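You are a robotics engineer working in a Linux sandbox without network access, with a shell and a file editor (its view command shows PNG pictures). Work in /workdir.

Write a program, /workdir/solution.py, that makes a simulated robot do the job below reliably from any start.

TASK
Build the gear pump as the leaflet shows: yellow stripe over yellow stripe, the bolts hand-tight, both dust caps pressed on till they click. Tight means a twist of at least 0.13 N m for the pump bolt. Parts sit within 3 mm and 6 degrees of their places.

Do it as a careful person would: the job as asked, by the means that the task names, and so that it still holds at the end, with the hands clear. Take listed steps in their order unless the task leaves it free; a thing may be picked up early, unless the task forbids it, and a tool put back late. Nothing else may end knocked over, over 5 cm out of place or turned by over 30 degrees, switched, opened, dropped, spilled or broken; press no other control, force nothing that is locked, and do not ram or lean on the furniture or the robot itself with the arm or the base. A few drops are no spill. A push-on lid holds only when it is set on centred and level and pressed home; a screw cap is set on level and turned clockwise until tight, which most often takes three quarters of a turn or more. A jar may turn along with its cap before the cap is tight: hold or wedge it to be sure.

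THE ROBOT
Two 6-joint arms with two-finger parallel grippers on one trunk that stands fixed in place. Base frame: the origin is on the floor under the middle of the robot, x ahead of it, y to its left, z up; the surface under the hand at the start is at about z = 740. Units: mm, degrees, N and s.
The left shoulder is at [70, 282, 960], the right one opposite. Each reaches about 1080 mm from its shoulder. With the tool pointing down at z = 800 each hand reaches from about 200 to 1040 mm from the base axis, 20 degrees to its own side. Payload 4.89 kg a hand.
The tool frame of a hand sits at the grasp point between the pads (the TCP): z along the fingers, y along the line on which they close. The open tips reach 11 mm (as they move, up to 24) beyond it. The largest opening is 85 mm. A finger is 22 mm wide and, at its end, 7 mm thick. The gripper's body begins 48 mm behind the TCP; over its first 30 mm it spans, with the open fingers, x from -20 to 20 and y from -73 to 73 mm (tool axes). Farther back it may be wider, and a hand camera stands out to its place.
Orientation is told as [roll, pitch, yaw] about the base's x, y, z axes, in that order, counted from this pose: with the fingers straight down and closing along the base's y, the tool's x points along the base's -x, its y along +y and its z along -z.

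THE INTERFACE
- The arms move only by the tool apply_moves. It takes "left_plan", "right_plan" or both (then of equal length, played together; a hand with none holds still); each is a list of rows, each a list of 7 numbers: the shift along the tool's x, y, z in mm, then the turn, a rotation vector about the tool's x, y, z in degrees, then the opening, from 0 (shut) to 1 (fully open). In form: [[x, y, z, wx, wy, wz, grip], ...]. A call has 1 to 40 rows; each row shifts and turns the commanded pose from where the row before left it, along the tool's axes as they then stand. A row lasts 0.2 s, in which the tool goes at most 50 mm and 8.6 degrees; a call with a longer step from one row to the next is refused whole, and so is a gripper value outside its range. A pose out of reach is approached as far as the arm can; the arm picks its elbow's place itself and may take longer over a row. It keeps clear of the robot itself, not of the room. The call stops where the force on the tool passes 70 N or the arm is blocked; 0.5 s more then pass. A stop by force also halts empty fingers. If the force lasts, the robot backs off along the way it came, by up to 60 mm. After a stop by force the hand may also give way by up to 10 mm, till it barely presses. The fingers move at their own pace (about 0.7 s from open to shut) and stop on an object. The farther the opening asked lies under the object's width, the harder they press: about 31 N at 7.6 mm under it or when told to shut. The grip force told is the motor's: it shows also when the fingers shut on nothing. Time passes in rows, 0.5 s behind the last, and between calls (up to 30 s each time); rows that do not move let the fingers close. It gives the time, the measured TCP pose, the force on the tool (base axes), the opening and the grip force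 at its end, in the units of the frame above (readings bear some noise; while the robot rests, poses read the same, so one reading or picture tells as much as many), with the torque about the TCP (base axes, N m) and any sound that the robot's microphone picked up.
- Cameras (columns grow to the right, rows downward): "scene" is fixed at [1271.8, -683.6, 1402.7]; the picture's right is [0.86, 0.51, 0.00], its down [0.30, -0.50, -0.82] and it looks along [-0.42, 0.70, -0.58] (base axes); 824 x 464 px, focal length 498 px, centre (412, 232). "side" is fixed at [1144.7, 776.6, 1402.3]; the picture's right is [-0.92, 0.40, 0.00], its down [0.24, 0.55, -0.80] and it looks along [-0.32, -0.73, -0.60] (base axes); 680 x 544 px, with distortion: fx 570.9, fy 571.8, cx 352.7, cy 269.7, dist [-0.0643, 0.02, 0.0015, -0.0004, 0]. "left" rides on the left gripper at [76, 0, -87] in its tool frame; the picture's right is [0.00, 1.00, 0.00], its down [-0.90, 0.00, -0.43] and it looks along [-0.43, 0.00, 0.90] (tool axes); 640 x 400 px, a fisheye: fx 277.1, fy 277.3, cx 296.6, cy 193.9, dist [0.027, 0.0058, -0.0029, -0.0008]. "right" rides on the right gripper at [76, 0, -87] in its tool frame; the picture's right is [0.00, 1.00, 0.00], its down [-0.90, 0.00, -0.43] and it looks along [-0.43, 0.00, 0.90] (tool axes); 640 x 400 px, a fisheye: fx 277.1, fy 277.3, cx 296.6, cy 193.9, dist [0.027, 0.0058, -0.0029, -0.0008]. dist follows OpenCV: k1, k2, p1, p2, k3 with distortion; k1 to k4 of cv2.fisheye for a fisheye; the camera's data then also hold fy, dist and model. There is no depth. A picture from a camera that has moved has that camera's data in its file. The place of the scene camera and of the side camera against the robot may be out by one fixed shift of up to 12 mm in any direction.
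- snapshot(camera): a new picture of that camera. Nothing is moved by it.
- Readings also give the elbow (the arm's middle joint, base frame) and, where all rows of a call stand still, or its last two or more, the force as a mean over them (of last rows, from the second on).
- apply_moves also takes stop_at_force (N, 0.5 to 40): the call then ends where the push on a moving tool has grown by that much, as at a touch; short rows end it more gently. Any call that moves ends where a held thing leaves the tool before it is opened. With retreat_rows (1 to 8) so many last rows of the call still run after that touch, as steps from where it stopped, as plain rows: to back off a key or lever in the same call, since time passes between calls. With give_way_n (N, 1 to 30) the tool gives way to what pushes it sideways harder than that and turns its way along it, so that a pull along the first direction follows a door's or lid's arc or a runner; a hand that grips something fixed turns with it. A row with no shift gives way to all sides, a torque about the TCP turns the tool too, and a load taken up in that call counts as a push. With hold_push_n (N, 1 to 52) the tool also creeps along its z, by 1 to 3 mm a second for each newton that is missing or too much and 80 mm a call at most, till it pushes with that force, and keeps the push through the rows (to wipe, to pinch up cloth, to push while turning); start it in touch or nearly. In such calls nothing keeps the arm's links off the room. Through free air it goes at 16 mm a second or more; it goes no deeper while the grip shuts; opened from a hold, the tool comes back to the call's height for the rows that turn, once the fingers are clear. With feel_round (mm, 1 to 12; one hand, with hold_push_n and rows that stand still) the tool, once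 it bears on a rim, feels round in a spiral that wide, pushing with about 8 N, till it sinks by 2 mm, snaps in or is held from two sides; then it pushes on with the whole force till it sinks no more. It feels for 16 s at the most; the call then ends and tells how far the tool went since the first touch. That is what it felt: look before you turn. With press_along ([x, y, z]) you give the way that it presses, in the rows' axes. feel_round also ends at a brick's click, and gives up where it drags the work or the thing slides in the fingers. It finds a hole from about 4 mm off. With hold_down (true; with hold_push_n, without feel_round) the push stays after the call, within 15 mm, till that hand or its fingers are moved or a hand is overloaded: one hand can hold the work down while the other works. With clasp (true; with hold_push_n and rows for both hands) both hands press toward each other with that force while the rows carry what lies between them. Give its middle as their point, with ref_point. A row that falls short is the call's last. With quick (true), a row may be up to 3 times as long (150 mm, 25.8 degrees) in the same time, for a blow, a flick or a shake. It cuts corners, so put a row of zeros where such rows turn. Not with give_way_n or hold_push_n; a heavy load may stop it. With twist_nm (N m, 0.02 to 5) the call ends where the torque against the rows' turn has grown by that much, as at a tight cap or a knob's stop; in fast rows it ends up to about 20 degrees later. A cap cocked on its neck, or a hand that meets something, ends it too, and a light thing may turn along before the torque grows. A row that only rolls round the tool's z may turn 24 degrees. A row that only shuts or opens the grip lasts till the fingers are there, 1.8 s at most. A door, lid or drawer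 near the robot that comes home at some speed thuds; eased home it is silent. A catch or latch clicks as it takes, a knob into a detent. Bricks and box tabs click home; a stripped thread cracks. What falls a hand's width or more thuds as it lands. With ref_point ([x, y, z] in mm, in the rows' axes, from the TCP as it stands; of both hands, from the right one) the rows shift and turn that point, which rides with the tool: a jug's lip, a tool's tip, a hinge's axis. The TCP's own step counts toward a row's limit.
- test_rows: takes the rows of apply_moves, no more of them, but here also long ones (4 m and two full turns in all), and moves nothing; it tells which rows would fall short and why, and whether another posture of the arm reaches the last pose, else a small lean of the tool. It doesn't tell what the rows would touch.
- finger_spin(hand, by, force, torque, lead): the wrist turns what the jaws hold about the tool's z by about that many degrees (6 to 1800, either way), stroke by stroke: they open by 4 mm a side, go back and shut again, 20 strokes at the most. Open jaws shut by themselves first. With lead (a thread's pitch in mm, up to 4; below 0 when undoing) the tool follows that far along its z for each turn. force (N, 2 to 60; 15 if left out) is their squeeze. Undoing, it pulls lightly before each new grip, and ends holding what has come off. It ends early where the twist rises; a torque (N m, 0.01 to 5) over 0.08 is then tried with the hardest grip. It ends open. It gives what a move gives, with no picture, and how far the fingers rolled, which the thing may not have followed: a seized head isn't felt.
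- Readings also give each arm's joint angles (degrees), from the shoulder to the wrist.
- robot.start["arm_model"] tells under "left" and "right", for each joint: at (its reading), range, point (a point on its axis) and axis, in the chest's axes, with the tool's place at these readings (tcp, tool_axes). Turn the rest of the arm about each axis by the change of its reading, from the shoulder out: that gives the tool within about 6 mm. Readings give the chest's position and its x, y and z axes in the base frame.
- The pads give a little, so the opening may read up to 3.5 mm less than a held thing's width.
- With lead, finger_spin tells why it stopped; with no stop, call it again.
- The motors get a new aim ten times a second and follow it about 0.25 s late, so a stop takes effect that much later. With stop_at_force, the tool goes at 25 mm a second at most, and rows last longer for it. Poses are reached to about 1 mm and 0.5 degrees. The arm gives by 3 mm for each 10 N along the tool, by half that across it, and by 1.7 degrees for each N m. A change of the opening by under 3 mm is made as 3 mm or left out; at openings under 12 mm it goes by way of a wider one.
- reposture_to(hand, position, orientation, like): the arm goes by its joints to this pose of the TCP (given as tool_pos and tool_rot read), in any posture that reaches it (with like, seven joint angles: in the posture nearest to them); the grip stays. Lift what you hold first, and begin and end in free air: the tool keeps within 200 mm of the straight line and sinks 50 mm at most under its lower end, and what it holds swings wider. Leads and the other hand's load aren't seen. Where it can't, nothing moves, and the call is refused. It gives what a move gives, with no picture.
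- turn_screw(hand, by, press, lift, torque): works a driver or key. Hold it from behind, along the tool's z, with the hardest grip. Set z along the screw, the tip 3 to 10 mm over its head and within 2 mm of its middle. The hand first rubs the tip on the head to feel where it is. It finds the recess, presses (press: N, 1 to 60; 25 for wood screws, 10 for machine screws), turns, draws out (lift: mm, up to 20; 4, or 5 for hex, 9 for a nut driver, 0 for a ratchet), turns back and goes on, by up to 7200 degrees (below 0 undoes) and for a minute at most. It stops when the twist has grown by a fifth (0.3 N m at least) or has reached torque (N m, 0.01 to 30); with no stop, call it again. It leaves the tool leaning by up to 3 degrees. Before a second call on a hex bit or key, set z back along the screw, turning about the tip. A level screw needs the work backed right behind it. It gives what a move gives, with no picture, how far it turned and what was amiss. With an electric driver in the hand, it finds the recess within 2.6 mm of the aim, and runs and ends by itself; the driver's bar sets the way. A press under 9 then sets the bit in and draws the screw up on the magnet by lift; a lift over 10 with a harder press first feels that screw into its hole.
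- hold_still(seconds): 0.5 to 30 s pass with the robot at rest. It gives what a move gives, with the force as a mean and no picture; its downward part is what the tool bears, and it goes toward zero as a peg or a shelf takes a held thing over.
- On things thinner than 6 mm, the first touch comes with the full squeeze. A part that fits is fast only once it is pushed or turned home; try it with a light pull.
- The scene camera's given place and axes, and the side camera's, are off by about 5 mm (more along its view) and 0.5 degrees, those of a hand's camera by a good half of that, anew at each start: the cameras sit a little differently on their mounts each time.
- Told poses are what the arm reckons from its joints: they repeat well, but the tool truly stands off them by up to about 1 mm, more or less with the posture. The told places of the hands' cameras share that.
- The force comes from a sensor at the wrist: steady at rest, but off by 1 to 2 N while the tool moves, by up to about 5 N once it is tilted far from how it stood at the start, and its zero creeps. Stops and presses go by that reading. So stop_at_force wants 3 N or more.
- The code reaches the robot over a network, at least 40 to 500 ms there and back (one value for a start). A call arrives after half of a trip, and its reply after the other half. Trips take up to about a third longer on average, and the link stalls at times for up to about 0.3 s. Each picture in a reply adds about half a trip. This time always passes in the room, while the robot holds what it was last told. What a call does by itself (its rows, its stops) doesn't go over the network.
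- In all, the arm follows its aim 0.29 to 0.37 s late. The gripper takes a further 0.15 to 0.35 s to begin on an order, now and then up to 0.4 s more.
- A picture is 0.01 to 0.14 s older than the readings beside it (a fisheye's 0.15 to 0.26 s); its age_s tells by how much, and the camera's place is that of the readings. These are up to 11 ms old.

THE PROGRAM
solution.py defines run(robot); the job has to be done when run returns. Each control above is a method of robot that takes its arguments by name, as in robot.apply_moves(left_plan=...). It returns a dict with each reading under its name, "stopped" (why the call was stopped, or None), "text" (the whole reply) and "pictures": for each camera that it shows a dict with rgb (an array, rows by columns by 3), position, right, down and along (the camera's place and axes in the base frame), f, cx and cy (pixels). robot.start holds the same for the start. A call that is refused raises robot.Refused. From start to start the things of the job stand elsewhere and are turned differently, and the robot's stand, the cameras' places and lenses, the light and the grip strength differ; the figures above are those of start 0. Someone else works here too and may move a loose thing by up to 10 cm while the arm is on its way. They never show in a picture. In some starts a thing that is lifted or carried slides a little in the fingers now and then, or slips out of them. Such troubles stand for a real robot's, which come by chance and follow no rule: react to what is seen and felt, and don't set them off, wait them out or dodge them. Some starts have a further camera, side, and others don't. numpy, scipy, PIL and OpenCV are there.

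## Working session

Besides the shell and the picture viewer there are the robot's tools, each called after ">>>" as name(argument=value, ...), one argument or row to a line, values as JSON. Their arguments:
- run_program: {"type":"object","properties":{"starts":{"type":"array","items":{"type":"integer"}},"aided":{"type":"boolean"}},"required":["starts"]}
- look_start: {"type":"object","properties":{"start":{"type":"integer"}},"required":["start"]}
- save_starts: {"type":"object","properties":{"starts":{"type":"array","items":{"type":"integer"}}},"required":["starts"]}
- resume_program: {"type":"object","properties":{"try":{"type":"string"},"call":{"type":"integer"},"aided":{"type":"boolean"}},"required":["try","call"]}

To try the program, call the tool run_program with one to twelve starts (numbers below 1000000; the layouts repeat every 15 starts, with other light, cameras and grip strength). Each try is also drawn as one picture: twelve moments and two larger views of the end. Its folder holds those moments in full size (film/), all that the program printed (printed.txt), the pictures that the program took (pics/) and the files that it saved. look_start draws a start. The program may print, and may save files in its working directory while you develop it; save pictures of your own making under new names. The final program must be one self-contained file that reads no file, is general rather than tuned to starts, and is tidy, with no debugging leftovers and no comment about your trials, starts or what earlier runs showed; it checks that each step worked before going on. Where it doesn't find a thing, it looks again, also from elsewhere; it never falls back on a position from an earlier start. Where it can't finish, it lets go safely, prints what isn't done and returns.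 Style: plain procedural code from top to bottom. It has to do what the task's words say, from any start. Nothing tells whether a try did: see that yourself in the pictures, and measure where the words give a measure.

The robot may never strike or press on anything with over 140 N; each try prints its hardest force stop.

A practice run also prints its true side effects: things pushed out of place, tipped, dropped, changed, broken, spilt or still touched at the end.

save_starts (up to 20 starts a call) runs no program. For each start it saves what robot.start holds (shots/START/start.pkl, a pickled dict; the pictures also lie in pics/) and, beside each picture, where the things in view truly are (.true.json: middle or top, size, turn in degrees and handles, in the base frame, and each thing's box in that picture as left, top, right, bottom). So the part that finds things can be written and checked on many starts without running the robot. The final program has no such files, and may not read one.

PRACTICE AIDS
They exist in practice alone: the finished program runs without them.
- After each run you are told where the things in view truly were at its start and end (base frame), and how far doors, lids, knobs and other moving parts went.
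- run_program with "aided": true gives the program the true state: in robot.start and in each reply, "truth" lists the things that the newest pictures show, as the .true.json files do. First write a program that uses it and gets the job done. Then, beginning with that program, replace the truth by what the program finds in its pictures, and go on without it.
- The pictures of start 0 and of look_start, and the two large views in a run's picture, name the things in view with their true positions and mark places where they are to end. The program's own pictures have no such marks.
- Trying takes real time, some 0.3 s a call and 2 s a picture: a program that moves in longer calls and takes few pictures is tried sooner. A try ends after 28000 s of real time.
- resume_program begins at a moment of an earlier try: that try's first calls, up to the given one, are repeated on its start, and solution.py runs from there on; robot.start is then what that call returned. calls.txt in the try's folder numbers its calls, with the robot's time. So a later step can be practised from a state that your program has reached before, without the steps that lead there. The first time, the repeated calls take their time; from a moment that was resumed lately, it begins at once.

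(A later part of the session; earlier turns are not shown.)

```bash
cd /workdir && cat src/70_run.py
```

```text
# ---------------------------------------------------------------- the job

PATIENCE = 6


def recover(on_the_spot):
    """Brings the working hand back to a known state, empty and in free air. A held part is put back, or set down on the spot."""
    hand, held = world["busy"], world["held"]
    if hand is None:
        return
    world["aim"][hand] = tool_pose(hand)
    if not held or not holds(hand, held["grip"]["width"]):
        world["held"] = None
        if held:
            held["thing"]["pose"] = shifted(held["from"], (tool_pose(hand) @ held["pose"] - held["from"])[:3, 3] * (1, 1, 0))
        draw_back(hand)
    elif on_the_spot:
        feel(hand, raised(world["aim"][hand], BENCH - world["aim"][hand][2, 3]), 5)
        let_go(hand, tool_pose(hand) @ held["pose"], held["grip"]["open"])
    else:
        draw_back(hand, max(held["mouth"] - (tool_pose(hand) @ held["pose"])[2, 3], 0))
        set_down(hand, held["from"], held["thing"]["sunk"])
    if held:
        search_near(held["thing"])


def attempt(action, *arguments):
    """Gives the action's result, or False after a trouble, from which it recovers."""
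    try:
        return action(*arguments)
    except Exception as trouble:
        world["troubles"].append(str(trouble))
        print("Trouble:", trouble)
        log_trouble()  # DEV
    for on_the_spot in (False, False, True, True):
        try:
            recover(on_the_spot)
            return False
        except Exception as trouble:
            print("Trouble:", trouble)
            log_trouble()  # DEV
    raise Trouble("the hand could not be freed")


def move_part(thing, step):
    """One move toward getting this part into the pump or, with no step, to a handier place."""
    moved, plan = plan_move(thing, step)
    if not plan:
        search_near(thing)
        raise Trouble("no grip on the " + thing["kind"])
    log("  plan", moved["kind"], middle_of(moved), moved["way"], plan["move"].__name__, plan["hand"], "tilt %.0f" % np.degrees(np.arccos(-plan["tool"][2, 2])), "cost %.1f" % plan["cost"], plan.get("way", ""), plan["shift"] if "shift" in plan else plan["to"][:3, 3])  # DEV
    try:
        plan["move"](moved, plan)
    except Trouble:
        world["failed"].append(plan["tool"])
        raise


def place_part(step):
    """Makes the next move for a step. What has fallen on the pump comes first, then what has strayed, then the handiest."""
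    fallen = [thing for thing in loose(*COUNTS) if distance_to([finished_pump()], carry(thing["pose"], skin_of(thing["kind"]))).min() < 1]
    parts = fallen or [thing for thing in loose(step[0]) if thing.get("confirmed")] or loose(step[0])
    if parts:
        thing = min(parts, key=lambda thing: least_cost(pick_options(thing)))
        move_part(thing, step if thing["kind"] == step[0] else None)
    elif not search_everywhere(step[0]):
        raise Trouble("no " + step[0] + " is to be seen")


def unseat(thing, step, over, yaw):
    """Takes a part that sits wrongly in the pump for a loose one, so that it is lifted out and put in anew."""
    pose = raised(thing["pose"], over) @ flat(0, 0, 0, yaw)
    thing.update(pose=pose, floor=pose[2, 3], on=named("base")[0], sunk=max(step[2] - step[1][2] - over, 1), fitted=False, confirmed=True)
    raise Trouble("the " + step[0] + " sits wrongly")


def finish_part(step):
    """Checks a placed part by touch, and tightens or presses it. One that is not there is searched for."""
    kind, thing = step[0], fitted_part(step)
    hand, tool, over = touch_top(step)
    sunk = BOLT_TRAVEL if kind == "bolt" else 0
    pressed = kind in CAPS and abs(over) < 4 and press_home(hand, tool)
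    draw_back(hand, 4)
    if over < -sunk - 3:
        world["ruled out"].append(dict(thing))
        search_near(thing)
        return False
    if over > (4 if kind in CAPS else 2.2):
        unseat(thing, step, over, 0)
    if kind == "cover" and not follow_cover(thing):
        unseat(thing, step, over, 180)
    if kind == "bolt":
        tight = tighten(step)
        hand, tool, over = touch_top(step)
        draw_back(hand, 4)
        follow_cover(named("cover")[0])
        if not tight and over < 1.5 - sunk:
            unseat(thing, step, over, 0)
        if not tight or over > 1.5 - sunk:
            raise Trouble("the bolt is not tight on the cover")
        thing["pose"] = raised(thing["pose"], over)
    if kind in CAPS and not pressed:
        raise Trouble("the " + kind + " has not clicked")
    return True


def do_step(step):
    """Places and finishes a part, in as many moves as it takes, till one trouble keeps coming back."""
    world["sounds"], world["troubles"] = "", []
    for _ in range(28):
        if not fitted_part(step):
            attempt(place_part, step)
        if fitted_part(step) and attempt(finish_part, step):
            return
        if any(world["troubles"].count(trouble) >= PATIENCE for trouble in world["troubles"]):
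            break
    raise Trouble("too many attempts at the " + step[0])


def check_the_map():
    """Looks more closely at the parts that showed only faintly, and for those that did not show."""
    for thing in loose(*COUNTS):
        if thing["floor"] == BENCH and thing["score"] < 0.24:
            attempt(search_near, thing)
    for kind, count in COUNTS.items():
        for _ in range(count - len(named(kind))):
            attempt(search_everywhere, kind)


def fetch_early():
    """Moves to handier places the parts that the growing pump would put out of reach."""
    for turn in range(12):
        awkward = [thing for thing in loose(*COUNTS) if not thing["sunk"] and gets_out_of_reach(thing)]
        if not awkward or len(world["troubles"]) > PATIENCE:
            return
        attempt(move_part, awkward[turn % len(awkward)], None)


def put_leaflet_back():
    """Slides the leaflet home where it has been moved beyond its leeway. Gives whether it is within that."""
    for leaflet in named("leaflet"):
        if length(leaflet["pose"][:3, 3] - leaflet["home"]) > LEAFLET_LEEWAY + 8:
            plan = slide_plan(0)
            if np.isinf(plan["cost"]):
                raise Trouble("the leaflet is out of reach")
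            slide_leaflet(leaflet, plan)
            return False
    return True


def build():
    if not any(attempt(learn_the_bench) for _ in range(3)):
        raise Trouble("the bench could not be mapped")
    check_the_map()
    fetch_early()
    while world["steps"]:
        do_step(world["steps"][0])
        world["steps"].pop(0)
    if not any(attempt(put_leaflet_back) for _ in range(4)):
        raise Trouble("the leaflet is not back in its place")


def clear_the_hands():
    for _ in range(3):
        if world["busy"]:
            attempt(park, world["busy"])


def run(robot):
    robot = watch(robot)  # DEV
    world.update({"robot": robot, "reply": robot.start, "sounds": "", "busy": None, "held": None, "things": [], "pump": {},
                  "ruled out": [], "surveys": 0, "troubles": [], "failed": [], "cover shift": np.eye(4), "steps": list(STEPS)})
    world.update(aim={hand: tool_pose(hand) for hand in SIDE}, grip=dict.fromkeys(SIDE, 85.0), mount=dict.fromkeys(SIDE, np.eye(4)))
    for stage in (build, clear_the_hands):
        try:
            stage()
        except Exception as trouble:
            print("Stopped:", trouble)
            log_trouble()  # DEV
    print("Not done: " + ", ".join(step[0] for step in world["steps"]) if world["steps"] else "The pump is built.")
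    summary()  # DEV
```

```bash
cd /workdir && cat src/50_grips.py
```

```text
# ---------------------------------------------------------------- grips

STAND_OFF = 55.0
LEAFLET_LEEWAY = 32.0
# How a plate is turned upright, a quarter at a time.
NEXT_WAY = {"upside down": "on end", "on edge": "on end", "on end": "upright", "upright": "upright"}


def tips_at(place, tilt, low, width, lead=None):
    """The tool pose whose tilted fingertips reach down to low over a place, their middle lead ahead of it."""
    lead = np.clip(tilt / 5, -11, 11) if lead is None else lead
    middle = (lead * np.cos(np.radians(tilt)), 0, low + 11 * abs(np.sin(np.radians(tilt))))
    return place @ shifted(pointing(0, tilt), middle) @ frame((0, 0, -tip_reach(width)))


def make_grip(place, tilt, low, width, spare, cost=0.0, final=True, lead=None):
    """A grip in the part's frame; final says that it is fit for putting the part into the pump."""
    return {"tool": tips_at(place, tilt, low, width, lead), "width": width, "open": width + spare, "release": width + spare,
            "final": final, "cost": cost + 0.5 * (tilt / 45) ** 2 + 1.5 * (spare < 8)}


def both_ways(*tilts):
    return sorted({sign * tilt for tilt in tilts for sign in (1, -1)})


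def clear_of(kind, grips):
    """The grips whose open fingers keep clear of the part itself."""
    part = [make_thing(kind, np.eye(4))]
    return [grip for grip in grips if distance_to(part, carry(grip["tool"], hand_balls(grip["open"])[:, :3])).min() > 1.2]


def plate_grips(kind):
    """Across the plate; and, only to fetch it from afar, by the housing's end wall or by a port of the cover."""
    width, low = HOLDS[kind]
    grips = [make_grip(flat(x, 0, 0, yaw), tilt, low + higher, width, spare, (x / 20) ** 2 + higher, abs(x) < 20 and not higher)
             for spare, higher in ((9, 0), (5, 0), (8, 2.5)) for yaw in (0, 180) for x in (0, -13, 13, -30, 30)
             for tilt in both_ways(0, 10, 20, 28, 36, 45, 55)]
    if kind == "housing":
        grips += [make_grip(flat(x, 0, 0, yaw), tilt, 13, 22.3, 9, 3.0, False)
                  for x in (-42.8, 42.8) for yaw in (90, 270) for tilt in both_ways(30, 36, 42, 47, 52)]
    return grips + clear_of(kind, [make_grip(flat(*port["middle"][:2], 0, yaw), tilt, 29.5, 2 * port["corner"], 9, 2.0, False)
                                   for port in PIECES[kind][2:] for yaw in range(0, 360, 15) for tilt in both_ways(20, 33, 44, 54)])


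def turning_grips(kind, way):
    """Across a plate that is not right side up. Those that lean far serve for a quarter turn: on to its end, and from there upright."""
    rest, body = resting(kind, way), PIECES[kind][0]
    size = 2 * abs(rest[:3, :3]) @ body["half"]
    top, grips = carry(rest, body["middle"])[2] + size[2] / 2, []
    stations = {"on end": [0], "on edge": (-30, 30), "upside down": (-25, 0, 25)}[way]
    for x, yaw, tilt, spare in itertools.product(stations, (0, 180), both_ways(0, 18, 36, 41, 46, 51, 56), (9, 6)):
        place, low = inverse(rest) @ flat(x, 0, 0, yaw), top - min(size[2] - 4, 30)
        grips.append(make_grip(place, tilt, low, size[1], spare, (x / 30) ** 2 + 2 * (abs(tilt) < 30), False, np.sign(tilt) * min(size[0] / 12, 6)))
    return clear_of(kind, grips)


@functools.cache
def skew_grips(kind):
    """Askew on a long lying part, which the shutting fingers swing round."""
    bench, grips = inverse(resting(kind, "lying")), []
    for station, skew, yaw, tilt in itertools.product((8, -12), both_ways(20, 38, 56), (0, 180), both_ways(20, 33, 43, 52)):
        grip = make_grip(bench @ flat(station, 0, 0, yaw + skew), tilt, 1.5, PIECES[kind][0]["corner"] * 2, 6 + 0.6 * abs(skew), 4.0, False)
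        grips.append(dict(grip, swing=bench @ turned(resting(kind, "lying"), skew * UP, (station, 0, 0))))
    return clear_of(kind, grips)


def fetching_grips(kind):
    """Only to fetch a stout lying part from an awkward place: by its two ends or, high or low and rolled round it, by its thickest piece."""
    bench, height = inverse(resting(kind, "lying")), height_of(kind)
    thick = max(PIECES[kind], key=lambda piece: piece["half"][0])
    radius, tilts, grips = thick["half"][0], both_ways(0, 12, 22, 30, 38, 46, 55), []
    place, lows = bench @ flat(thick["middle"][2] - height / 2, 0, 0), sorted({max(radius - 7, 1.5), min(radius - 2, 7.5)})
    for tilt, low, spare, turn in itertools.product(tilts, lows, (9, 6), (flat(0, 0, 0), flat(0, 0, 0, 180))):
        grips += [make_grip(bench @ turn @ flat(0, 0, 0, 90), tilt, low, height, spare, 3.0, False)] if height < 78 else []
        grips += [make_grip(frame(turn=(0, 0, roll)) @ place @ turn, tilt, low, 2 * radius, spare, 2.0 + abs(roll) / 10, False)
                  for roll in (0, -15, 15)]
    return grips


def lying_grips(kind):
    """Leaning along a lying part, near its top. A bolt may also be taken lower on its shank, or rolled round it."""
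    bench, height, grips = inverse(resting(kind, "lying")), height_of(kind), []
    radius = max(piece["half"][0] for piece in PIECES[kind])
    for lean, (yaw, sign) in itertools.product((-55, -45, -30, -15, 0, 15, 30, 38, 45, 52, 60), ((0, -1), (180, 1))):
        cost = ((lean - 50) / 40) ** 2 if lean > 0 else 1.0
        if kind != "bolt":
            station = height / 2 - {"dowel": 13, "idler gear": 7, "drive gear": 7}.get(kind, 4)
            if lean >= 0 or "gear" not in kind:
                grips.append(make_grip(bench @ flat(station, 0, 0, yaw), sign * lean, max(radius - 7, 1.5), HOLDS[kind][0], 14, cost))
            continue
        station = np.interp(lean, (30, 45, 60), (10, 5.5, -5.5))
        for back, roll, spare in itertools.product((0, 10, 22), (0, -13, 13), (12, 7)):
            low = 1.5 + (12 + spare / 2) * abs(np.sin(np.radians(roll)))
            if back < 15 or not roll:
                place = frame(turn=(0, 0, roll)) @ bench @ flat(station - back, 0, 0, yaw)
                grip = make_grip(place, sign * lean, low, 10, spare, cost + back / 10 + abs(roll) / 10, lean >= 0 and not roll and back < 15)
                grips.append(dict(grip, release=28, off=tips_at(flat(0, 0, 0, yaw), -28 * sign, 60.7, 14, 12.7 * sign)))
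    return grips if kind in ("bolt", "dowel") else grips + fetching_grips(kind)


@functools.cache
def grips_for(kind, way):
    if kind in PLATES:
        return plate_grips(kind) if way == "upright" else turning_grips(kind, way)
    if way == "lying":
        return lying_grips(kind)
    width, low = HOLDS[kind]
    bench = inverse(resting(kind, way))
    if way == "upside down":
        leads = {tilt: np.sign(tilt) * min((width / 2 - 1.5) / np.cos(np.radians(tilt)) - 11, abs(tilt) / 5)
                 for tilt in both_ways(0, 20, 35, 40, 45, 50, 55)}
        return [make_grip(bench, tilt, 1.5, width, spare, 0.0, False, lead) for tilt, lead in leads.items() for spare in (12, 7)]
    return ([make_grip(bench, tilt, low, width, spare) for spare in (12, 7) for tilt in both_ways(0, 10, 20, 28, 36, 44, 52, 60)]
            + [make_grip(bench, tilt, low + 1, width, 12, 3.0, False, 3) for tilt in (38, 43, 47, 51, 55)])


def same_poses(kind, way, pose):
    """All poses that put the part in the same place. The cover's stripe is told only when it is upright."""
    if kind in PLATES:
        return pose[None] if (kind, way) == ("cover", "upright") else np.array([pose, pose @ flat(0, 0, 0, 180)])
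    if way != "lying":
        return np.array([pose @ flat(0, 0, 0, yaw) for yaw in np.arange(0, 360, 7.5)])
    return np.array([pose, pose @ frame(height_of(kind) * UP, (180, 0, 0))]) if kind in ("bushing", "dowel") else pose[None]


def tool_costs(hand, tools, widths, things, clearings):
    """The strain of an array of tool poses, with one width for each column, and of the poses by which they are left."""
    costs = np.full(tools.shape[:2], np.inf)
    for width in set(widths):
        which = np.equal(widths, width)
        poses = tools[:, which].reshape(-1, 4, 4)
        cost = strain(hand, poses, width, things)
        for clearing in clearings:
            able = np.isfinite(cost)
            cost[able] += 0.3 * strain(hand, clearing(poses[able]), width, things)
        costs[:, which] = cost.reshape(len(tools), -1)
    return costs


def bench_costs(hand, poses, grips, things):
    """For each pose of a loose part and each grip, the cost of picking it up or setting it down so."""
    tools = poses[:, None] @ np.array([grip["tool"] for grip in grips])
    clearings = [lambda tool: tool @ frame((0, 0, -STAND_OFF)), lambda tool: tool @ frame((0, 0, -20)), lambda tool: raised(tool, 8)]
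    return (tool_costs(hand, tools, [grip["open"] for grip in grips], things, clearings)
            + np.minimum(0.2 * slant_of(tools, (0, 0, 20)) ** 2, 2) + [grip["cost"] for grip in grips])


def release_lift(step, grip):
    """How far over its seat a part is let go, so that the fingertips stay clear of what is built."""
    deck = max([height_of("base")] + [plate["fitted"][1][2] + thickness_of(plate["kind"]) for plate in named(*PLATES) if plate["fitted"]])
    lift = deck + 2 - carry(grip["tool"], finger_balls(grip["width"])[0][:, :3])[:, 2].min() - step[1][2]
    return lift if lift > 3 else 0.0


def seat_pose(hand, step):
    """Where a part belongs, as this hand reckons. What goes on the cover follows the cover's play."""
    return world["pump"][hand] @ (world["cover shift"] if step[2] > 120 else np.eye(4)) @ frame(step[1])


def pump_costs(hand, step, grips, things):
    """For each grip the best pose of the part in the pump, and the cost of putting it there."""
    seats, rise = same_poses(step[0], "upright", seat_pose(hand, step)), step[2] - step[1][2]
    lifts = np.array([release_lift(step, grip) for grip in grips])
    apt = (lifts < rise - 5) & [grip["final"] for grip in grips]
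    costs = np.full((len(seats), len(grips)), np.inf)
    if apt.any():
        tools = seats[:, None] @ np.array([grip["tool"] for grip in grips])[apt]
        widths = np.array([grip["release"] for grip in grips])[apt]
        costs[:, apt] = tool_costs(hand, shifted(tools, lifts[apt, None] * UP), widths, things, [lambda tool: raised(tool, 15)])
        costs[:, apt] += 0.3 * tool_costs(hand, raised(tools, rise + 12), widths, things, [])
        if "off" in grips[0]:
            costs[:, apt] += 0.5 * tool_costs(hand, seats[:, None] @ np.array([grip["off"] for grip in grips])[apt], widths, things, [])
    return seats[costs.argmin(0)], costs.min(0)


# ---------------------------------------------------------------- planning a move

def pick_options(thing, spared=(), added=(), grips=None):
    """The ways to pick a part up, the best first."""
    grips = grips or grips_for(thing["kind"], thing["way"])
    poses, options = same_poses(thing["kind"], thing["way"], thing["pose"]), []
    tools = poses[:, None] @ np.array([grip["tool"] for grip in grips])
    for hand in SIDE:
        costs = bench_costs(hand, poses, grips, obstacles(hand, thing, *spared) + list(added))
        costs += failures_like(tools) + 0.2 * (hand != world["busy"])
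        options += [{"hand": hand, "grip": grip, "from": poses[best], "tool": poses[best] @ grip["tool"], "cost": cost}
                    for grip, best, cost in zip(grips, costs.argmin(0), costs.min(0)) if np.isfinite(cost)]
    return sorted(options, key=lambda option: option["cost"])


def least_cost(options):
    return min([np.inf] + [option["cost"] for option in options])


def finished_pump():
    return make_thing("pump", world["pump"]["left"], [slab(None, 108, 58, 42, 139)])


def free_spots(thing, count):
    """Places on the mat with room for this part, spread over the reach of both hands."""
    places = np.array([(x, y, BENCH + 8) for x in range(620, 921, 25) for y in range(-450, 451, 25)], float)
    room = distance_to(others(thing), places, 150.0) - length(thing["corners"] - thing["middle"]).max()
    places, room = places[room > min(15, room.max() - 10)], room[room > min(15, room.max() - 10)]
    chosen = [np.argmax(room)]
    while len(chosen) < min(count, len(places)):
        chosen.append(np.argmax(length(places[:, None] - places[chosen]).min(1) + 1.5 * np.minimum(room, 50)))
    return places[chosen, :2]


def direct_plans(thing, step, options):
    """The options that lead straight into the pump."""
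    plans = []
    for hand in SIDE:
        own = [option for option in options if option["hand"] == hand]
        if own:
            seats, costs = pump_costs(hand, step, [option["grip"] for option in own], obstacles(hand, thing))
            plans += [dict(option, move=fit, step=step, to=seat, cost=option["cost"] + cost) for option, seat, cost in zip(own, seats, costs)]
    return [plan for plan in plans if np.isfinite(plan["cost"])]


def sets_down(grip, poses):
    """Whether a part so held can rest in one of these poses, with the tool from above and the fingers clear of the bench."""
    tools = poses @ grip["tool"]
    heights = tools[:, 2, :3] @ finger_balls(grip["open"])[0][:, :3].T + tools[:, 2, 3:]
    return ((tools[:, 2, 2] < -0.5) & (heights.min(1) > BENCH + 0.4)).any()


def resting_plans(thing, options, way):
    """The options that lead to a rest of this way on the bench, from which a good grip leads on into the pump."""
    kind, step = thing["kind"], next(step for step in world["steps"] if step[0] == thing["kind"])
    yaws = range(0, 360, 30) if kind in PLATES or way == "lying" else [0]
    rests = [flat(x, y, BENCH, yaw) @ resting(kind, way) for x, y in free_spots(thing, 12) for yaw in yaws]
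    poses = np.concatenate([same_poses(kind, way, rest)[::2 if len(yaws) == 1 else 1] for rest in rests])
    if way == "lying" != thing["way"]:
        poses = np.array([pose @ flat(0, 0, 0, roll) for pose in poses for roll in (0, 180)])
    grips, onward, plans = grips_for(kind, way), np.full(len(rests), 30.0), []
    for hand in SIDE:
        lasts = pump_costs(hand, step, grips, obstacles(hand, thing))[1]
        if kind in PLATES and way != "upright":
            further = same_poses(kind, "on end", raised(resting(kind, NEXT_WAY[way]), BENCH))
            lasts = np.array([(7 if way == "on end" else 14) + 6 * (not sets_down(grip, further)) for grip in grips])
        best = np.argsort(lasts + [grip["cost"] for grip in grips])[:8]
        costs = bench_costs(hand, poses, [grips[index] for index in best], obstacles(hand, thing) + [finished_pump()])
        onward = np.minimum(onward, (costs + lasts[best]).reshape(len(rests), -1).min(1))
    for hand in SIDE:
        own = [option for option in options if option["hand"] == hand and sets_down(option["grip"], poses[:2])][:8]
        if own:
            costs = bench_costs(hand, poses, [dict(option["grip"], cost=0) for option in own], obstacles(hand, thing))
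            costs += np.repeat(onward, len(poses) // len(rests))[:, None] + 5 * (kind in CAPS and way == "lying")
            plans += [dict(option, move=fetch, to=poses[best], rest=rests[best * len(rests) // len(poses)], way=way, cost=option["cost"] + cost + 1.5)
                      for option, best, cost in zip(own, costs.argmin(0), costs.min(0))]
    return [plan for plan in plans if np.isfinite(plan["cost"])]


def bench_plans(thing, options):
    """Ways to set a part down in a handier place, resting as it does or turned a quarter toward upright."""
    kind, way = thing["kind"], thing["way"]
    if kind in PLATES:
        ways = {way, NEXT_WAY[way]}
    elif kind in ("bolt", "dowel"):
        ways = {"lying"}
    else:
        ways = {way} if "gear" in kind else {way, "lying" if way == "upside down" else "upright"}
    return [plan for way in sorted(ways) for plan in resting_plans(thing, options, way)]


def swing_plans(thing):
    """Ways to swing a long lying part round by a pinch askew."""
    if thing["way"] != "lying" or thing["kind"] not in ("bolt", "dowel"):
        return []
    plans = {}
    for option in pick_options(thing, grips=skew_grips(thing["kind"])):
        pose = option["from"] @ option["grip"]["swing"]
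        if pose.round().tobytes() not in plans:
            onward = least_cost(pick_options(dict(thing, pose=pose), [thing]))
            plans[pose.round().tobytes()] = dict(option, move=swing_round, to=pose, cost=option["cost"] + onward)
    return list(plans.values())


def handy_starts(tools, spared):
    """For each hand the handiest of these poses of its shut fingers, with their costs."""
    starts = []
    for hand in SIDE if len(tools) else []:
        costs = bench_costs(hand, tools, [{"tool": np.eye(4), "open": 0, "cost": 0}], obstacles(hand, *spared))[:, 0] + 3 * failures_like(tools)
        best = np.argsort(costs)[:min(60, np.isfinite(costs).sum())]
        starts += [(hand, tools[best], costs[best])] if len(best) else []
    return starts


def shove_plans(thing, move, starts, way, run_up, extra):
    """Ways to shove a part over the bench in one direction, from these starts, to where a grip comes easier."""
    skin, shares, plans = carry(thing["pose"], skin_of(thing["kind"])) + 3 * UP, np.linspace(0.1, 1, 8)[:, None], []
    for reach in (30, 60, 110) if starts else []:
        room = distance_to(others(thing), skin + shares[:, None] * reach * way).min(1)
        choices = []
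        for hand, tools, costs in starts:
            along = [strain(hand, shifted(tools, shift), 0, obstacles(hand, thing)) for shift in shares * (run_up + reach) * way]
            costs = costs + np.max(along, 0)
            choices.append({"move": move, "hand": hand, "tool": tools[costs.argmin()], "shift": (run_up + reach) * way,
                            "to": shifted(thing["pose"], reach * way), "cost": extra + 0.3 * costs.min()})
        plan = min(choices, key=lambda choice: choice["cost"])
        if np.isinf(plan["cost"]) or room.min() < min(8, distance_to(others(thing), skin).min() - 1):
            break
        moved = dict(thing, pose=plan["to"])
        onward = min(least_cost(pick_options(moved, [thing])), length(middle_of(moved) - shoulder_of(plan["hand"])) / 20 + 200 / (room[-1] + 10))
        plans.append(dict(plan, cost=plan["cost"] + onward))
    return plans


def drag_plans(thing):
    """Ways to draw a plate by its rim, or a lying part lengthwise, under the shut fingertips."""
    if thing["kind"] in PLATES and thing["way"] == "upright":
        rim, outward = rim_of(thing["pieces"][0], 20)
        points, ways, extra = carry(thing["pose"], rim - 10 * outward + thing["pieces"][0]["half"][2] * UP), ring(1, 12), 3
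    elif thing["way"] == "lying":
        axis = carry(thing["pose"], np.linspace(6, height_of(thing["kind"]) - 5, 6)[:, None] * UP)
        points, ways, extra = axis - distance_to([thing], axis)[:, None] * UP, unit(thing["pose"][:3, 2] * [[1, 1, 0], [-1, -1, 0]]), 10
    else:
        return []
    tools = np.array([tips_at(flat(x, y, 0, yaw), tilt, z, 0, 11) for x, y, z in points
                      for yaw in range(-180, 180, 10) for tilt in (15, 25, 33, 39, 44, 49, 54)])
    balls = hand_balls(0)[:, :3] @ tools[:, :3, :3].swapaxes(1, 2) + tools[:, None, :3, 3]
    starts = handy_starts(tools[distance_to([thing], balls).min(1) > -1.5], [thing])
    return [plan for way in ways for plan in shove_plans(thing, drag, starts, way, 0, extra)]


def sweep_plans(thing):
    """Ways to push a part ahead of the shut fingertips, which start behind it and keep low."""
    skin, tips, plans = carry(thing["pose"], skin_of(thing["kind"])), [], []
    for yaw, tilt, spin in itertools.product(range(0, 360, 15), (8, 25, 40, 52), range(0, 360, 90)):
        tool = pointing(yaw, tilt) @ flat(0, 0, 0, spin)
        points = carry(tool, hand_balls(0)[:, :3])
        lowest = np.r_[points[points[:, 2] < points[:, 2].min() + 3, :2].mean(0), points[:, 2].min()]
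        tips += [shifted(tool, low * UP - lowest) for low in thing["floor"] + np.array([2, FOOT_PLATE + 1.5]) if low < skin[:, 2].max() - 4]
    for way in carry(world["pump"]["left"], ring(1, 12)) - world["pump"]["left"][:3, 3]:
        across, middle = np.cross(UP, way), skin.mean(0) * (1, 1, 0)
        run_up = 17 - ((skin - middle) @ way).min()
        tools = np.concatenate([shifted(np.array(tips), middle - run_up * way + share * np.ptp(skin @ across) * across)
                                for share in (-0.25, 0, 0.25)])
        onward = [strain(hand, shifted(tools, 40 * way), 0, obstacles(hand, thing)) for hand in SIDE]
        plans += shove_plans(thing, sweep, handy_starts(tools[np.isfinite(onward).any(0)], []), way, 10, 8)
    return plans


def slide_plan(offset):
    """How to slide the leaflet and its foot along their length, to this offset from their own place."""
    stand, plans = named("leaflet foot", "leaflet"), []
    pose = stand[1]["pose"]
    reach = offset - (pose[:3, 3] - stand[1]["home"]) @ pose[:3, 0]
    side, shift = np.sign(reach), reach * pose[:3, 0]
    stages = {share: [dict(part, pose=shifted(part["pose"], share * shift)) for part in stand] for share in (0, 0.5, 1)}
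    swept = np.vstack([carry(stages[share][0]["pose"], skin_of("leaflet foot")) for share in (0.5, 1)])
    blocked = abs(reach) < 10 or distance_to(named("clutter", "base", "low rack", "tall rack", "plate stand"), swept).min() < 0
    extra = np.inf if blocked else 4 + 6 * (distance_to(loose(*COUNTS), swept).min() < 3)
    tools = np.array([shifted(pointing(yaw_of(pose) + yaw, side * sign * tilt), carry(pose, (-side * 210, 0, 0)))
                      @ frame((11 * side * sign, 0, -tip_reach(0))) for yaw, sign in ((0, 1), (180, -1)) for tilt in (15, 25, 35, 45, 55)])
    for hand in SIDE:
        costs = sum(strain(hand, shifted(tools, share * shift - 15 * unit(shift)), 0, obstacles(hand, *stand) + stage)
                    for share, stage in stages.items())
        plans.append({"move": slide_leaflet, "hand": hand, "tool": tools[costs.argmin()], "shift": shift, "stand": stages[1],
                      "cost": extra + 0.2 * costs.min()})
    return min(plans, key=lambda plan: plan["cost"])


def slide_plans(thing):
    """Ways to slide the leaflet aside so that an elbow gets past it; beyond its leeway only where it can be slid back."""
    stand, things = named("leaflet foot", "leaflet"), world["things"]
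    plans = {offset: slide_plan(offset) for offset in both_ways(LEAFLET_LEEWAY, 70, 110, 150) if stand}
    for offset, plan in plans.items():
        world["things"] = others(*named("leaflet foot", "leaflet")) + plan["stand"]
        if abs(offset) > LEAFLET_LEEWAY:
            plan["cost"] += slide_plan(0)["cost"] + abs(offset) / 50
        if np.isfinite(plan["cost"]):
            onward = least_cost(pick_options(thing))
            plan["cost"] += min(onward, least_cost(drag_plans(thing)) + 4) if onward > 12 else onward
    world["things"] = things
    return list(plans.values())


def loose(*kinds):
    return [thing for thing in named(*kinds) if not thing["fitted"]]


def plan_move(thing, step):
    """The part to move next and how, so that this one gets into the pump or, with no step, to a handier place."""
    options = pick_options(thing)
    if least_cost(options) > 9:
        for other in sorted(loose(*COUNTS), key=lambda other: length(middle_of(other) - middle_of(thing)))[1:5]:
            if least_cost(pick_options(thing, [other])) < min(least_cost(options) - 3, 20):
                plans = bench_plans(other, pick_options(other))
                if plans:
                    return other, min(plans, key=lambda plan: plan["cost"])
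        plans = []
        for more_plans in (swing_plans, drag_plans, slide_plans, sweep_plans) if not thing["sunk"] else []:
            plans += more_plans(thing) if least_cost(plans + options) > 11 or more_plans != sweep_plans else []
        if least_cost(plans) < least_cost(options):
            return thing, min(plans, key=lambda plan: plan["cost"])
    plans = direct_plans(thing, step, options) if step and (thing["kind"] not in CAPS or thing["way"] == "upright") else []
    if least_cost(plans) > least_cost(options) + 4:
        plans += bench_plans(thing, options)
    return thing, min(plans, key=lambda plan: plan["cost"], default=None)


def gets_out_of_reach(thing):
    """Whether a part will be hard to get at once the pump stands, and had better be fetched now."""
    spared = loose(*COUNTS)
    later = least_cost(pick_options(thing, spared, [finished_pump()]))
    return later > 9 or later > max(5, least_cost(pick_options(thing, spared)) + 2)
```

```bash
cd /workdir && cat tools/dry.py && cat tools/t122.py && cat tools/t121.py
```

```text
"""dry run of the planner with perfect senses: dry.py SEED0 COUNT"""
import sys,os,traceback,io
os.environ['OMP_NUM_THREADS']=os.environ['OPENBLAS_NUM_THREADS']='1'
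exec(open('/workdir/tools/dev.py').read())
S={}
def log(*a): S['log'].append(' '.join(str(x) for x in a))
def true_near(t): return ''
def log_trouble():
    tb=traceback.extract_tb(sys.exc_info()[2]); text=str(sys.exc_info()[1])+' @ '+'>'.join(f.name for f in tb[1:])
    if sys.exc_info()[0] is not Trouble: text+=' CRASH '+traceback.format_exc()
    log('TROUBLE',text)
    if 'left the fingers' not in text: S['troubles'].append((len(STEPS)-len(world['steps']),text))
_print=print
def print(*a,**k): pass
def tool_pose(hand): return world['aim'][hand].copy()
def opening(hand):
    if world['held'] and hand==world['busy'] and not S.get('dropped'): return world['held']['grip']['width']
    return world['grip'][hand]
def holds(hand,width): return not S.get('dropped')
def force_on(hand): return np.zeros(3)
def look(hand): return {'eye':carry(world['aim'][hand],CAMERA_PLACE)}
def eye_of(view): return view['eye']
def fit_resting(thing,*a,**k): return thing['pose'],1.0
def check_hold(hand): pass
def press_home(*a): return True
def free_pose(thing,pose):
    pts=carry(pose,skin_of(thing['kind'])); low,high=world['bench']
    return distance_to(others(thing),pts).min()>0.3 and (pts[:,:2]>low+40).all() and (pts[:,:2]<high-40).all()
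def scatter(thing,centre):
    kind=thing['kind']
    for i in range(400):
        way='upright' if kind in PLATES else 'lying' if kind in('dowel','bolt') or 'gear' in kind else R.choice(['lying','upright']+['upside down']*(kind in CAPS))
        xy=centre[:2]+R.normal(0,(15 if kind in PLATES else 35)+i/4,2)
        pose=candidate(kind,make_rest(way),flat(*xy,BENCH,R.uniform(0,360))@resting(kind,way),1)['pose']
        if free_pose(thing,raised(pose,0.5)): break
    return dict(make_rest(str(way)),pose=pose)
def play(hand,poses,**o):
    caller=sys._getframe(1).f_code.co_name
    if caller=='travel' and world['held'] and R.uniform()<S['slip']:
        k=R.integers(len(poses)); world['aim'][hand]=poses[k]; S['dropped']=True
        t=world['held']['thing']; t['true']=scatter(t,carry(poses[k]@world['held']['pose'],t['middle']))
        log('SLIP',t['kind'],t['true']['way'],t['true']['pose'][:3,3])
        raise Trouble('the %s has left the fingers'%t['kind'])
    if caller in('travel','glide','draw_back') and not within_ranges(joints_for(hand,np.array(poses[-1:]))+0).all(): log('OUT OF RANGE',caller)
    world['aim'][hand]=poses[-1]; S['rows']+=len(poses)
    return True
def feel(hand,pose,push,step=3.0):
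    caller=sys._getframe(1).f_code.co_name; left=0.0
    if caller=='touch_top': left=4.0 if S.pop('tight',0) else 10.0
    if caller=='drag' and push==4: left=7.0
    world['aim'][hand]=raised(pose,left); return left
def work_in(hand,goal,slack,beyond):
    world['aim'][hand]=goal@inverse(world['held']['pose']); return True
def tighten(step):
    hand,tool=over_part(step,29,height_of('bolt')-BOLT_TRAVEL-6,(0,2,4),range(0,360,15))
    world['aim'][hand]=tool; draw_back(hand,10); S['tight']=1; return True
def follow_cover(thing):
    hand=world['busy']; looks_at(carry(seat_pose(hand,STEPS[10]),(0,0,28)),75,1,[hand])
    world['cover shift']=flat(*R.normal(0,.6,2),0,R.normal(0,.5)); return True
def spot(thing,view):
    if not thing['on'] and R.uniform()<S['someone']:
        for i in range(50):
            pose=shifted(thing['pose'],ring(R.uniform(30,100),1,R.uniform(0,360))[0])
            if all(free_pose(thing,thing['pose']*(1-s)+pose*s) for s in(.25,.5,.75,1)): thing['pose']=pose; log('SOMEONE',thing['kind'],pose[:3,3]); break
    elif not thing['on']: thing['pose']=shifted(thing['pose'],R.normal(0,.4,3)*(1,1,0))
    return True
def search_near(thing):
    S['dropped']=False
    world['things']=others(thing)
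    try:
        looks_round(thing,200)
        thing.update(thing.pop('true',{}),confirmed=True)
        looks_round(thing,90)
    finally:
        thing.update(thing.pop('true',{}),confirmed=True); world['things'].append(thing)
    return thing
def search_everywhere(kind): return None
MAPS=sorted(glob.glob('/workdir/runs/05[124]_*/wmap.pkl'))
def fresh(path):
    import re
    maps,rows=pickle.load(open('/workdir/data/layouts.pkl','rb'))
    typ=lambda lay: lay in(2,4,5,10,13)
    mine=typ(int(re.search(r'start(\d+)',path).group(1))%15)
    parts=[t for t in world['things'] if t['kind'] in COUNTS and not t['on'] and t['floor']==BENCH]
    world['things']=others(*parts); P=world['pump']['left']
    for t in sorted(parts,key=lambda t:t['kind'] not in PLATES):
        kind=t['kind']; seen=np.array([r for r in rows[kind] if typ(r[0])==mine])
        reach=max(min(np.hypot(r[3]-60,r[4]-420*s) for s in(1,-1)) for k in rows for r in rows[k] if (k in PLATES)==(kind in PLATES))
        while True:
            xy=carry(P,(*(seen[R.integers(len(seen)),1:3]+R.normal(0,55,2)),0))[:2]
            pose=candidate(kind,make_rest(t['way']),flat(*xy,BENCH,R.uniform(0,360))@resting(kind,t['way']),1)['pose']
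            pts=carry(pose,skin_of(kind)); loc=carry(inverse(P),pts)
            dbase=np.hypot(np.maximum(abs(loc[:,0])-54,0),np.maximum(abs(loc[:,1])-29,0)).min()
            onplate=np.hypot(np.maximum(abs(loc[:,0])-85,0),np.maximum(abs(loc[:,1])-50,0)).min()<1
            if (580<xy[0]<1125 and min(np.hypot(xy[0]-60,xy[1]-420*s) for s in(1,-1))<reach+5 and dbase>15 and (kind=='bolt' or not onplate)
                and distance_to([o for o in world['things'] if o['kind'] not in COUNTS and o['kind']!='base'],pts).min()>(2 if kind=='bolt' else 20 if kind in PLATES else 8)
                and distance_to(named(*COUNTS),pts).min()>20): break
        t['pose']=pose; world['things'].append(t); log('FRESH',kind,middle_of(t),yaw_of(pose))
def one(seed):
    global R
    R=np.random.default_rng(seed); path=MAPS[seed%len(MAPS)] if not os.environ.get('MAP') else os.environ['MAP']
    world.update(pickle.load(open(path,'rb'))[0]); world['reply']={'stopped':None}
    S.clear(); S.update(log=[],troubles=[],slip=0.06,someone=0.02,rows=0)
    if any(len(named(k))<n for k,n in COUNTS.items()): _print(seed,path[14:26],'incomplete map'); return
    p=world['pump']['left']; true=flat(round(p[0,3]/10)*10,round(p[1,3]/10)*10,BENCH,round(yaw_of(p)/90)*90)
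    world['pump']={h:true@flat(*R.normal(0,.65,3),R.normal(0,.15)) for h in SIDE}; named('base')[0]['pose']=world['pump']['left']
    for t in world['things']:
        if t['kind'] not in('base','rail','leaflet','leaflet foot') and not t.get('on'): t['pose']=shifted(t['pose'],R.normal(0,.6,3)*(1,1,0))
    if os.environ.get('FRESH'): fresh(path); S.update(slip=0.0,someone=0.0)
    t0=time.process_time(); end='ok'
    try:
        fetch_early()
        while world['steps']:
            log('STEP',len(STEPS)-len(world['steps'])); n=len(S['log']); state=pickle.dumps({k:v for k,v in world.items()})
            do_step(world['steps'][0]); world['steps'].pop(0)
        if not any(attempt(put_leaflet_back) for _ in range(4)): raise Trouble('leaflet')
        clear_the_hands()
        if world['busy']: end='FAIL hands'
    except Exception as e:
        log_trouble(); end='FAIL %d %s'%(len(STEPS)-len(world['steps']),e)
    plans=sum(l.startswith('  plan') for l in S['log']); slips=sum(l.startswith(('SLIP','SOMEONE')) for l in S['log'])
    _print(seed,path[14:26],end,'plans',plans,'events',slips,'cpu %.0f'%(time.process_time()-t0),sorted(set(S['troubles']))[:4],flush=True)
    open('/workdir/dry/%d.txt'%seed,'w').write(path+'\n'+'\n'.join(S['log'])); pickle.dump(dict(world),open('/workdir/dry/%d.pkl'%seed,'wb'))
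os.makedirs('/workdir/dry',exist_ok=True)
if __name__=='__main__':
    for seed in range(int(sys.argv[1]),int(sys.argv[1])+int(sys.argv[2])): one(seed)
"""what blocks a part: t122.py SEED KIND X Y"""
exec(open('/workdir/tools/dev.py').read())
world.update(pickle.load(open('/workdir/dry/%s.pkl'%sys.argv[1],'rb')))
kind=sys.argv[2]; xy=np.array(sys.argv[3:5],float)
t=min(loose(kind),key=lambda t:length(middle_of(t)[:2]-xy)); alls=world['things']
def report(name):
    print(name,'pick %.1f swing %.1f drag %.1f sweep %.1f'%tuple(least_cost(f(t)) for f in(pick_options,swing_plans,drag_plans,sweep_plans)),flush=True)
report('as is')
for name,drop in (('no leaflet',('leaflet','leaflet foot')),('no clutter',('clutter',)),('no rails',('rail',)),('no rack parts',('idler gear','dowel')),('nothing',set(x['kind'] for x in alls)-{'base'})):
    world['things']=[x for x in alls if x is t or x['kind'] not in drop]; report(name)
"""draws a dry run's end state: t121.py SEED..."""
exec(open('/workdir/tools/dev.py').read())
tiles=[]
for seed in sys.argv[1:]:
    world.update(pickle.load(open('/workdir/dry/%s.pkl'%seed,'rb')))
    im=np.full((560,760,3),255,np.uint8)
    px=lambda p:np.c_[380-p[:,1]*0.55,560-(p[:,0]-380)*0.62].round().astype(np.int32)
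    for t in sorted(world['things'],key=lambda t:t['kind'] in COUNTS):
        for piece in t['pieces']:
            pts=carry(t['pose'],np.vstack([rim_of(piece,6)[0]+e*piece['half'][2]*UP for e in(1,-1)]))
            col=(0,0,255) if t['kind'] in COUNTS and not t['fitted'] else (0,150,0) if t['fitted'] else (120,120,120)
            cv2.polylines(im,[cv2.convexHull(px(pts))],True,col,1)
        if t['kind'] in COUNTS and not t['fitted']:
            cv2.putText(im,t['kind'][:4]+' %d,%d'%tuple(middle_of(t)[:2]),tuple(px(middle_of(t)[None])[0]+8),0,0.35,(200,0,0),1)
    cv2.putText(im,seed,(5,20),0,0.7,(0,0,0),2); tiles.append(im)
while len(tiles)%2: tiles.append(0*tiles[0]+255)
cv2.imwrite('/workdir/view/dry.png',np.vstack([np.hstack(tiles[i:i+2]) for i in range(0,len(tiles),2)]))
```

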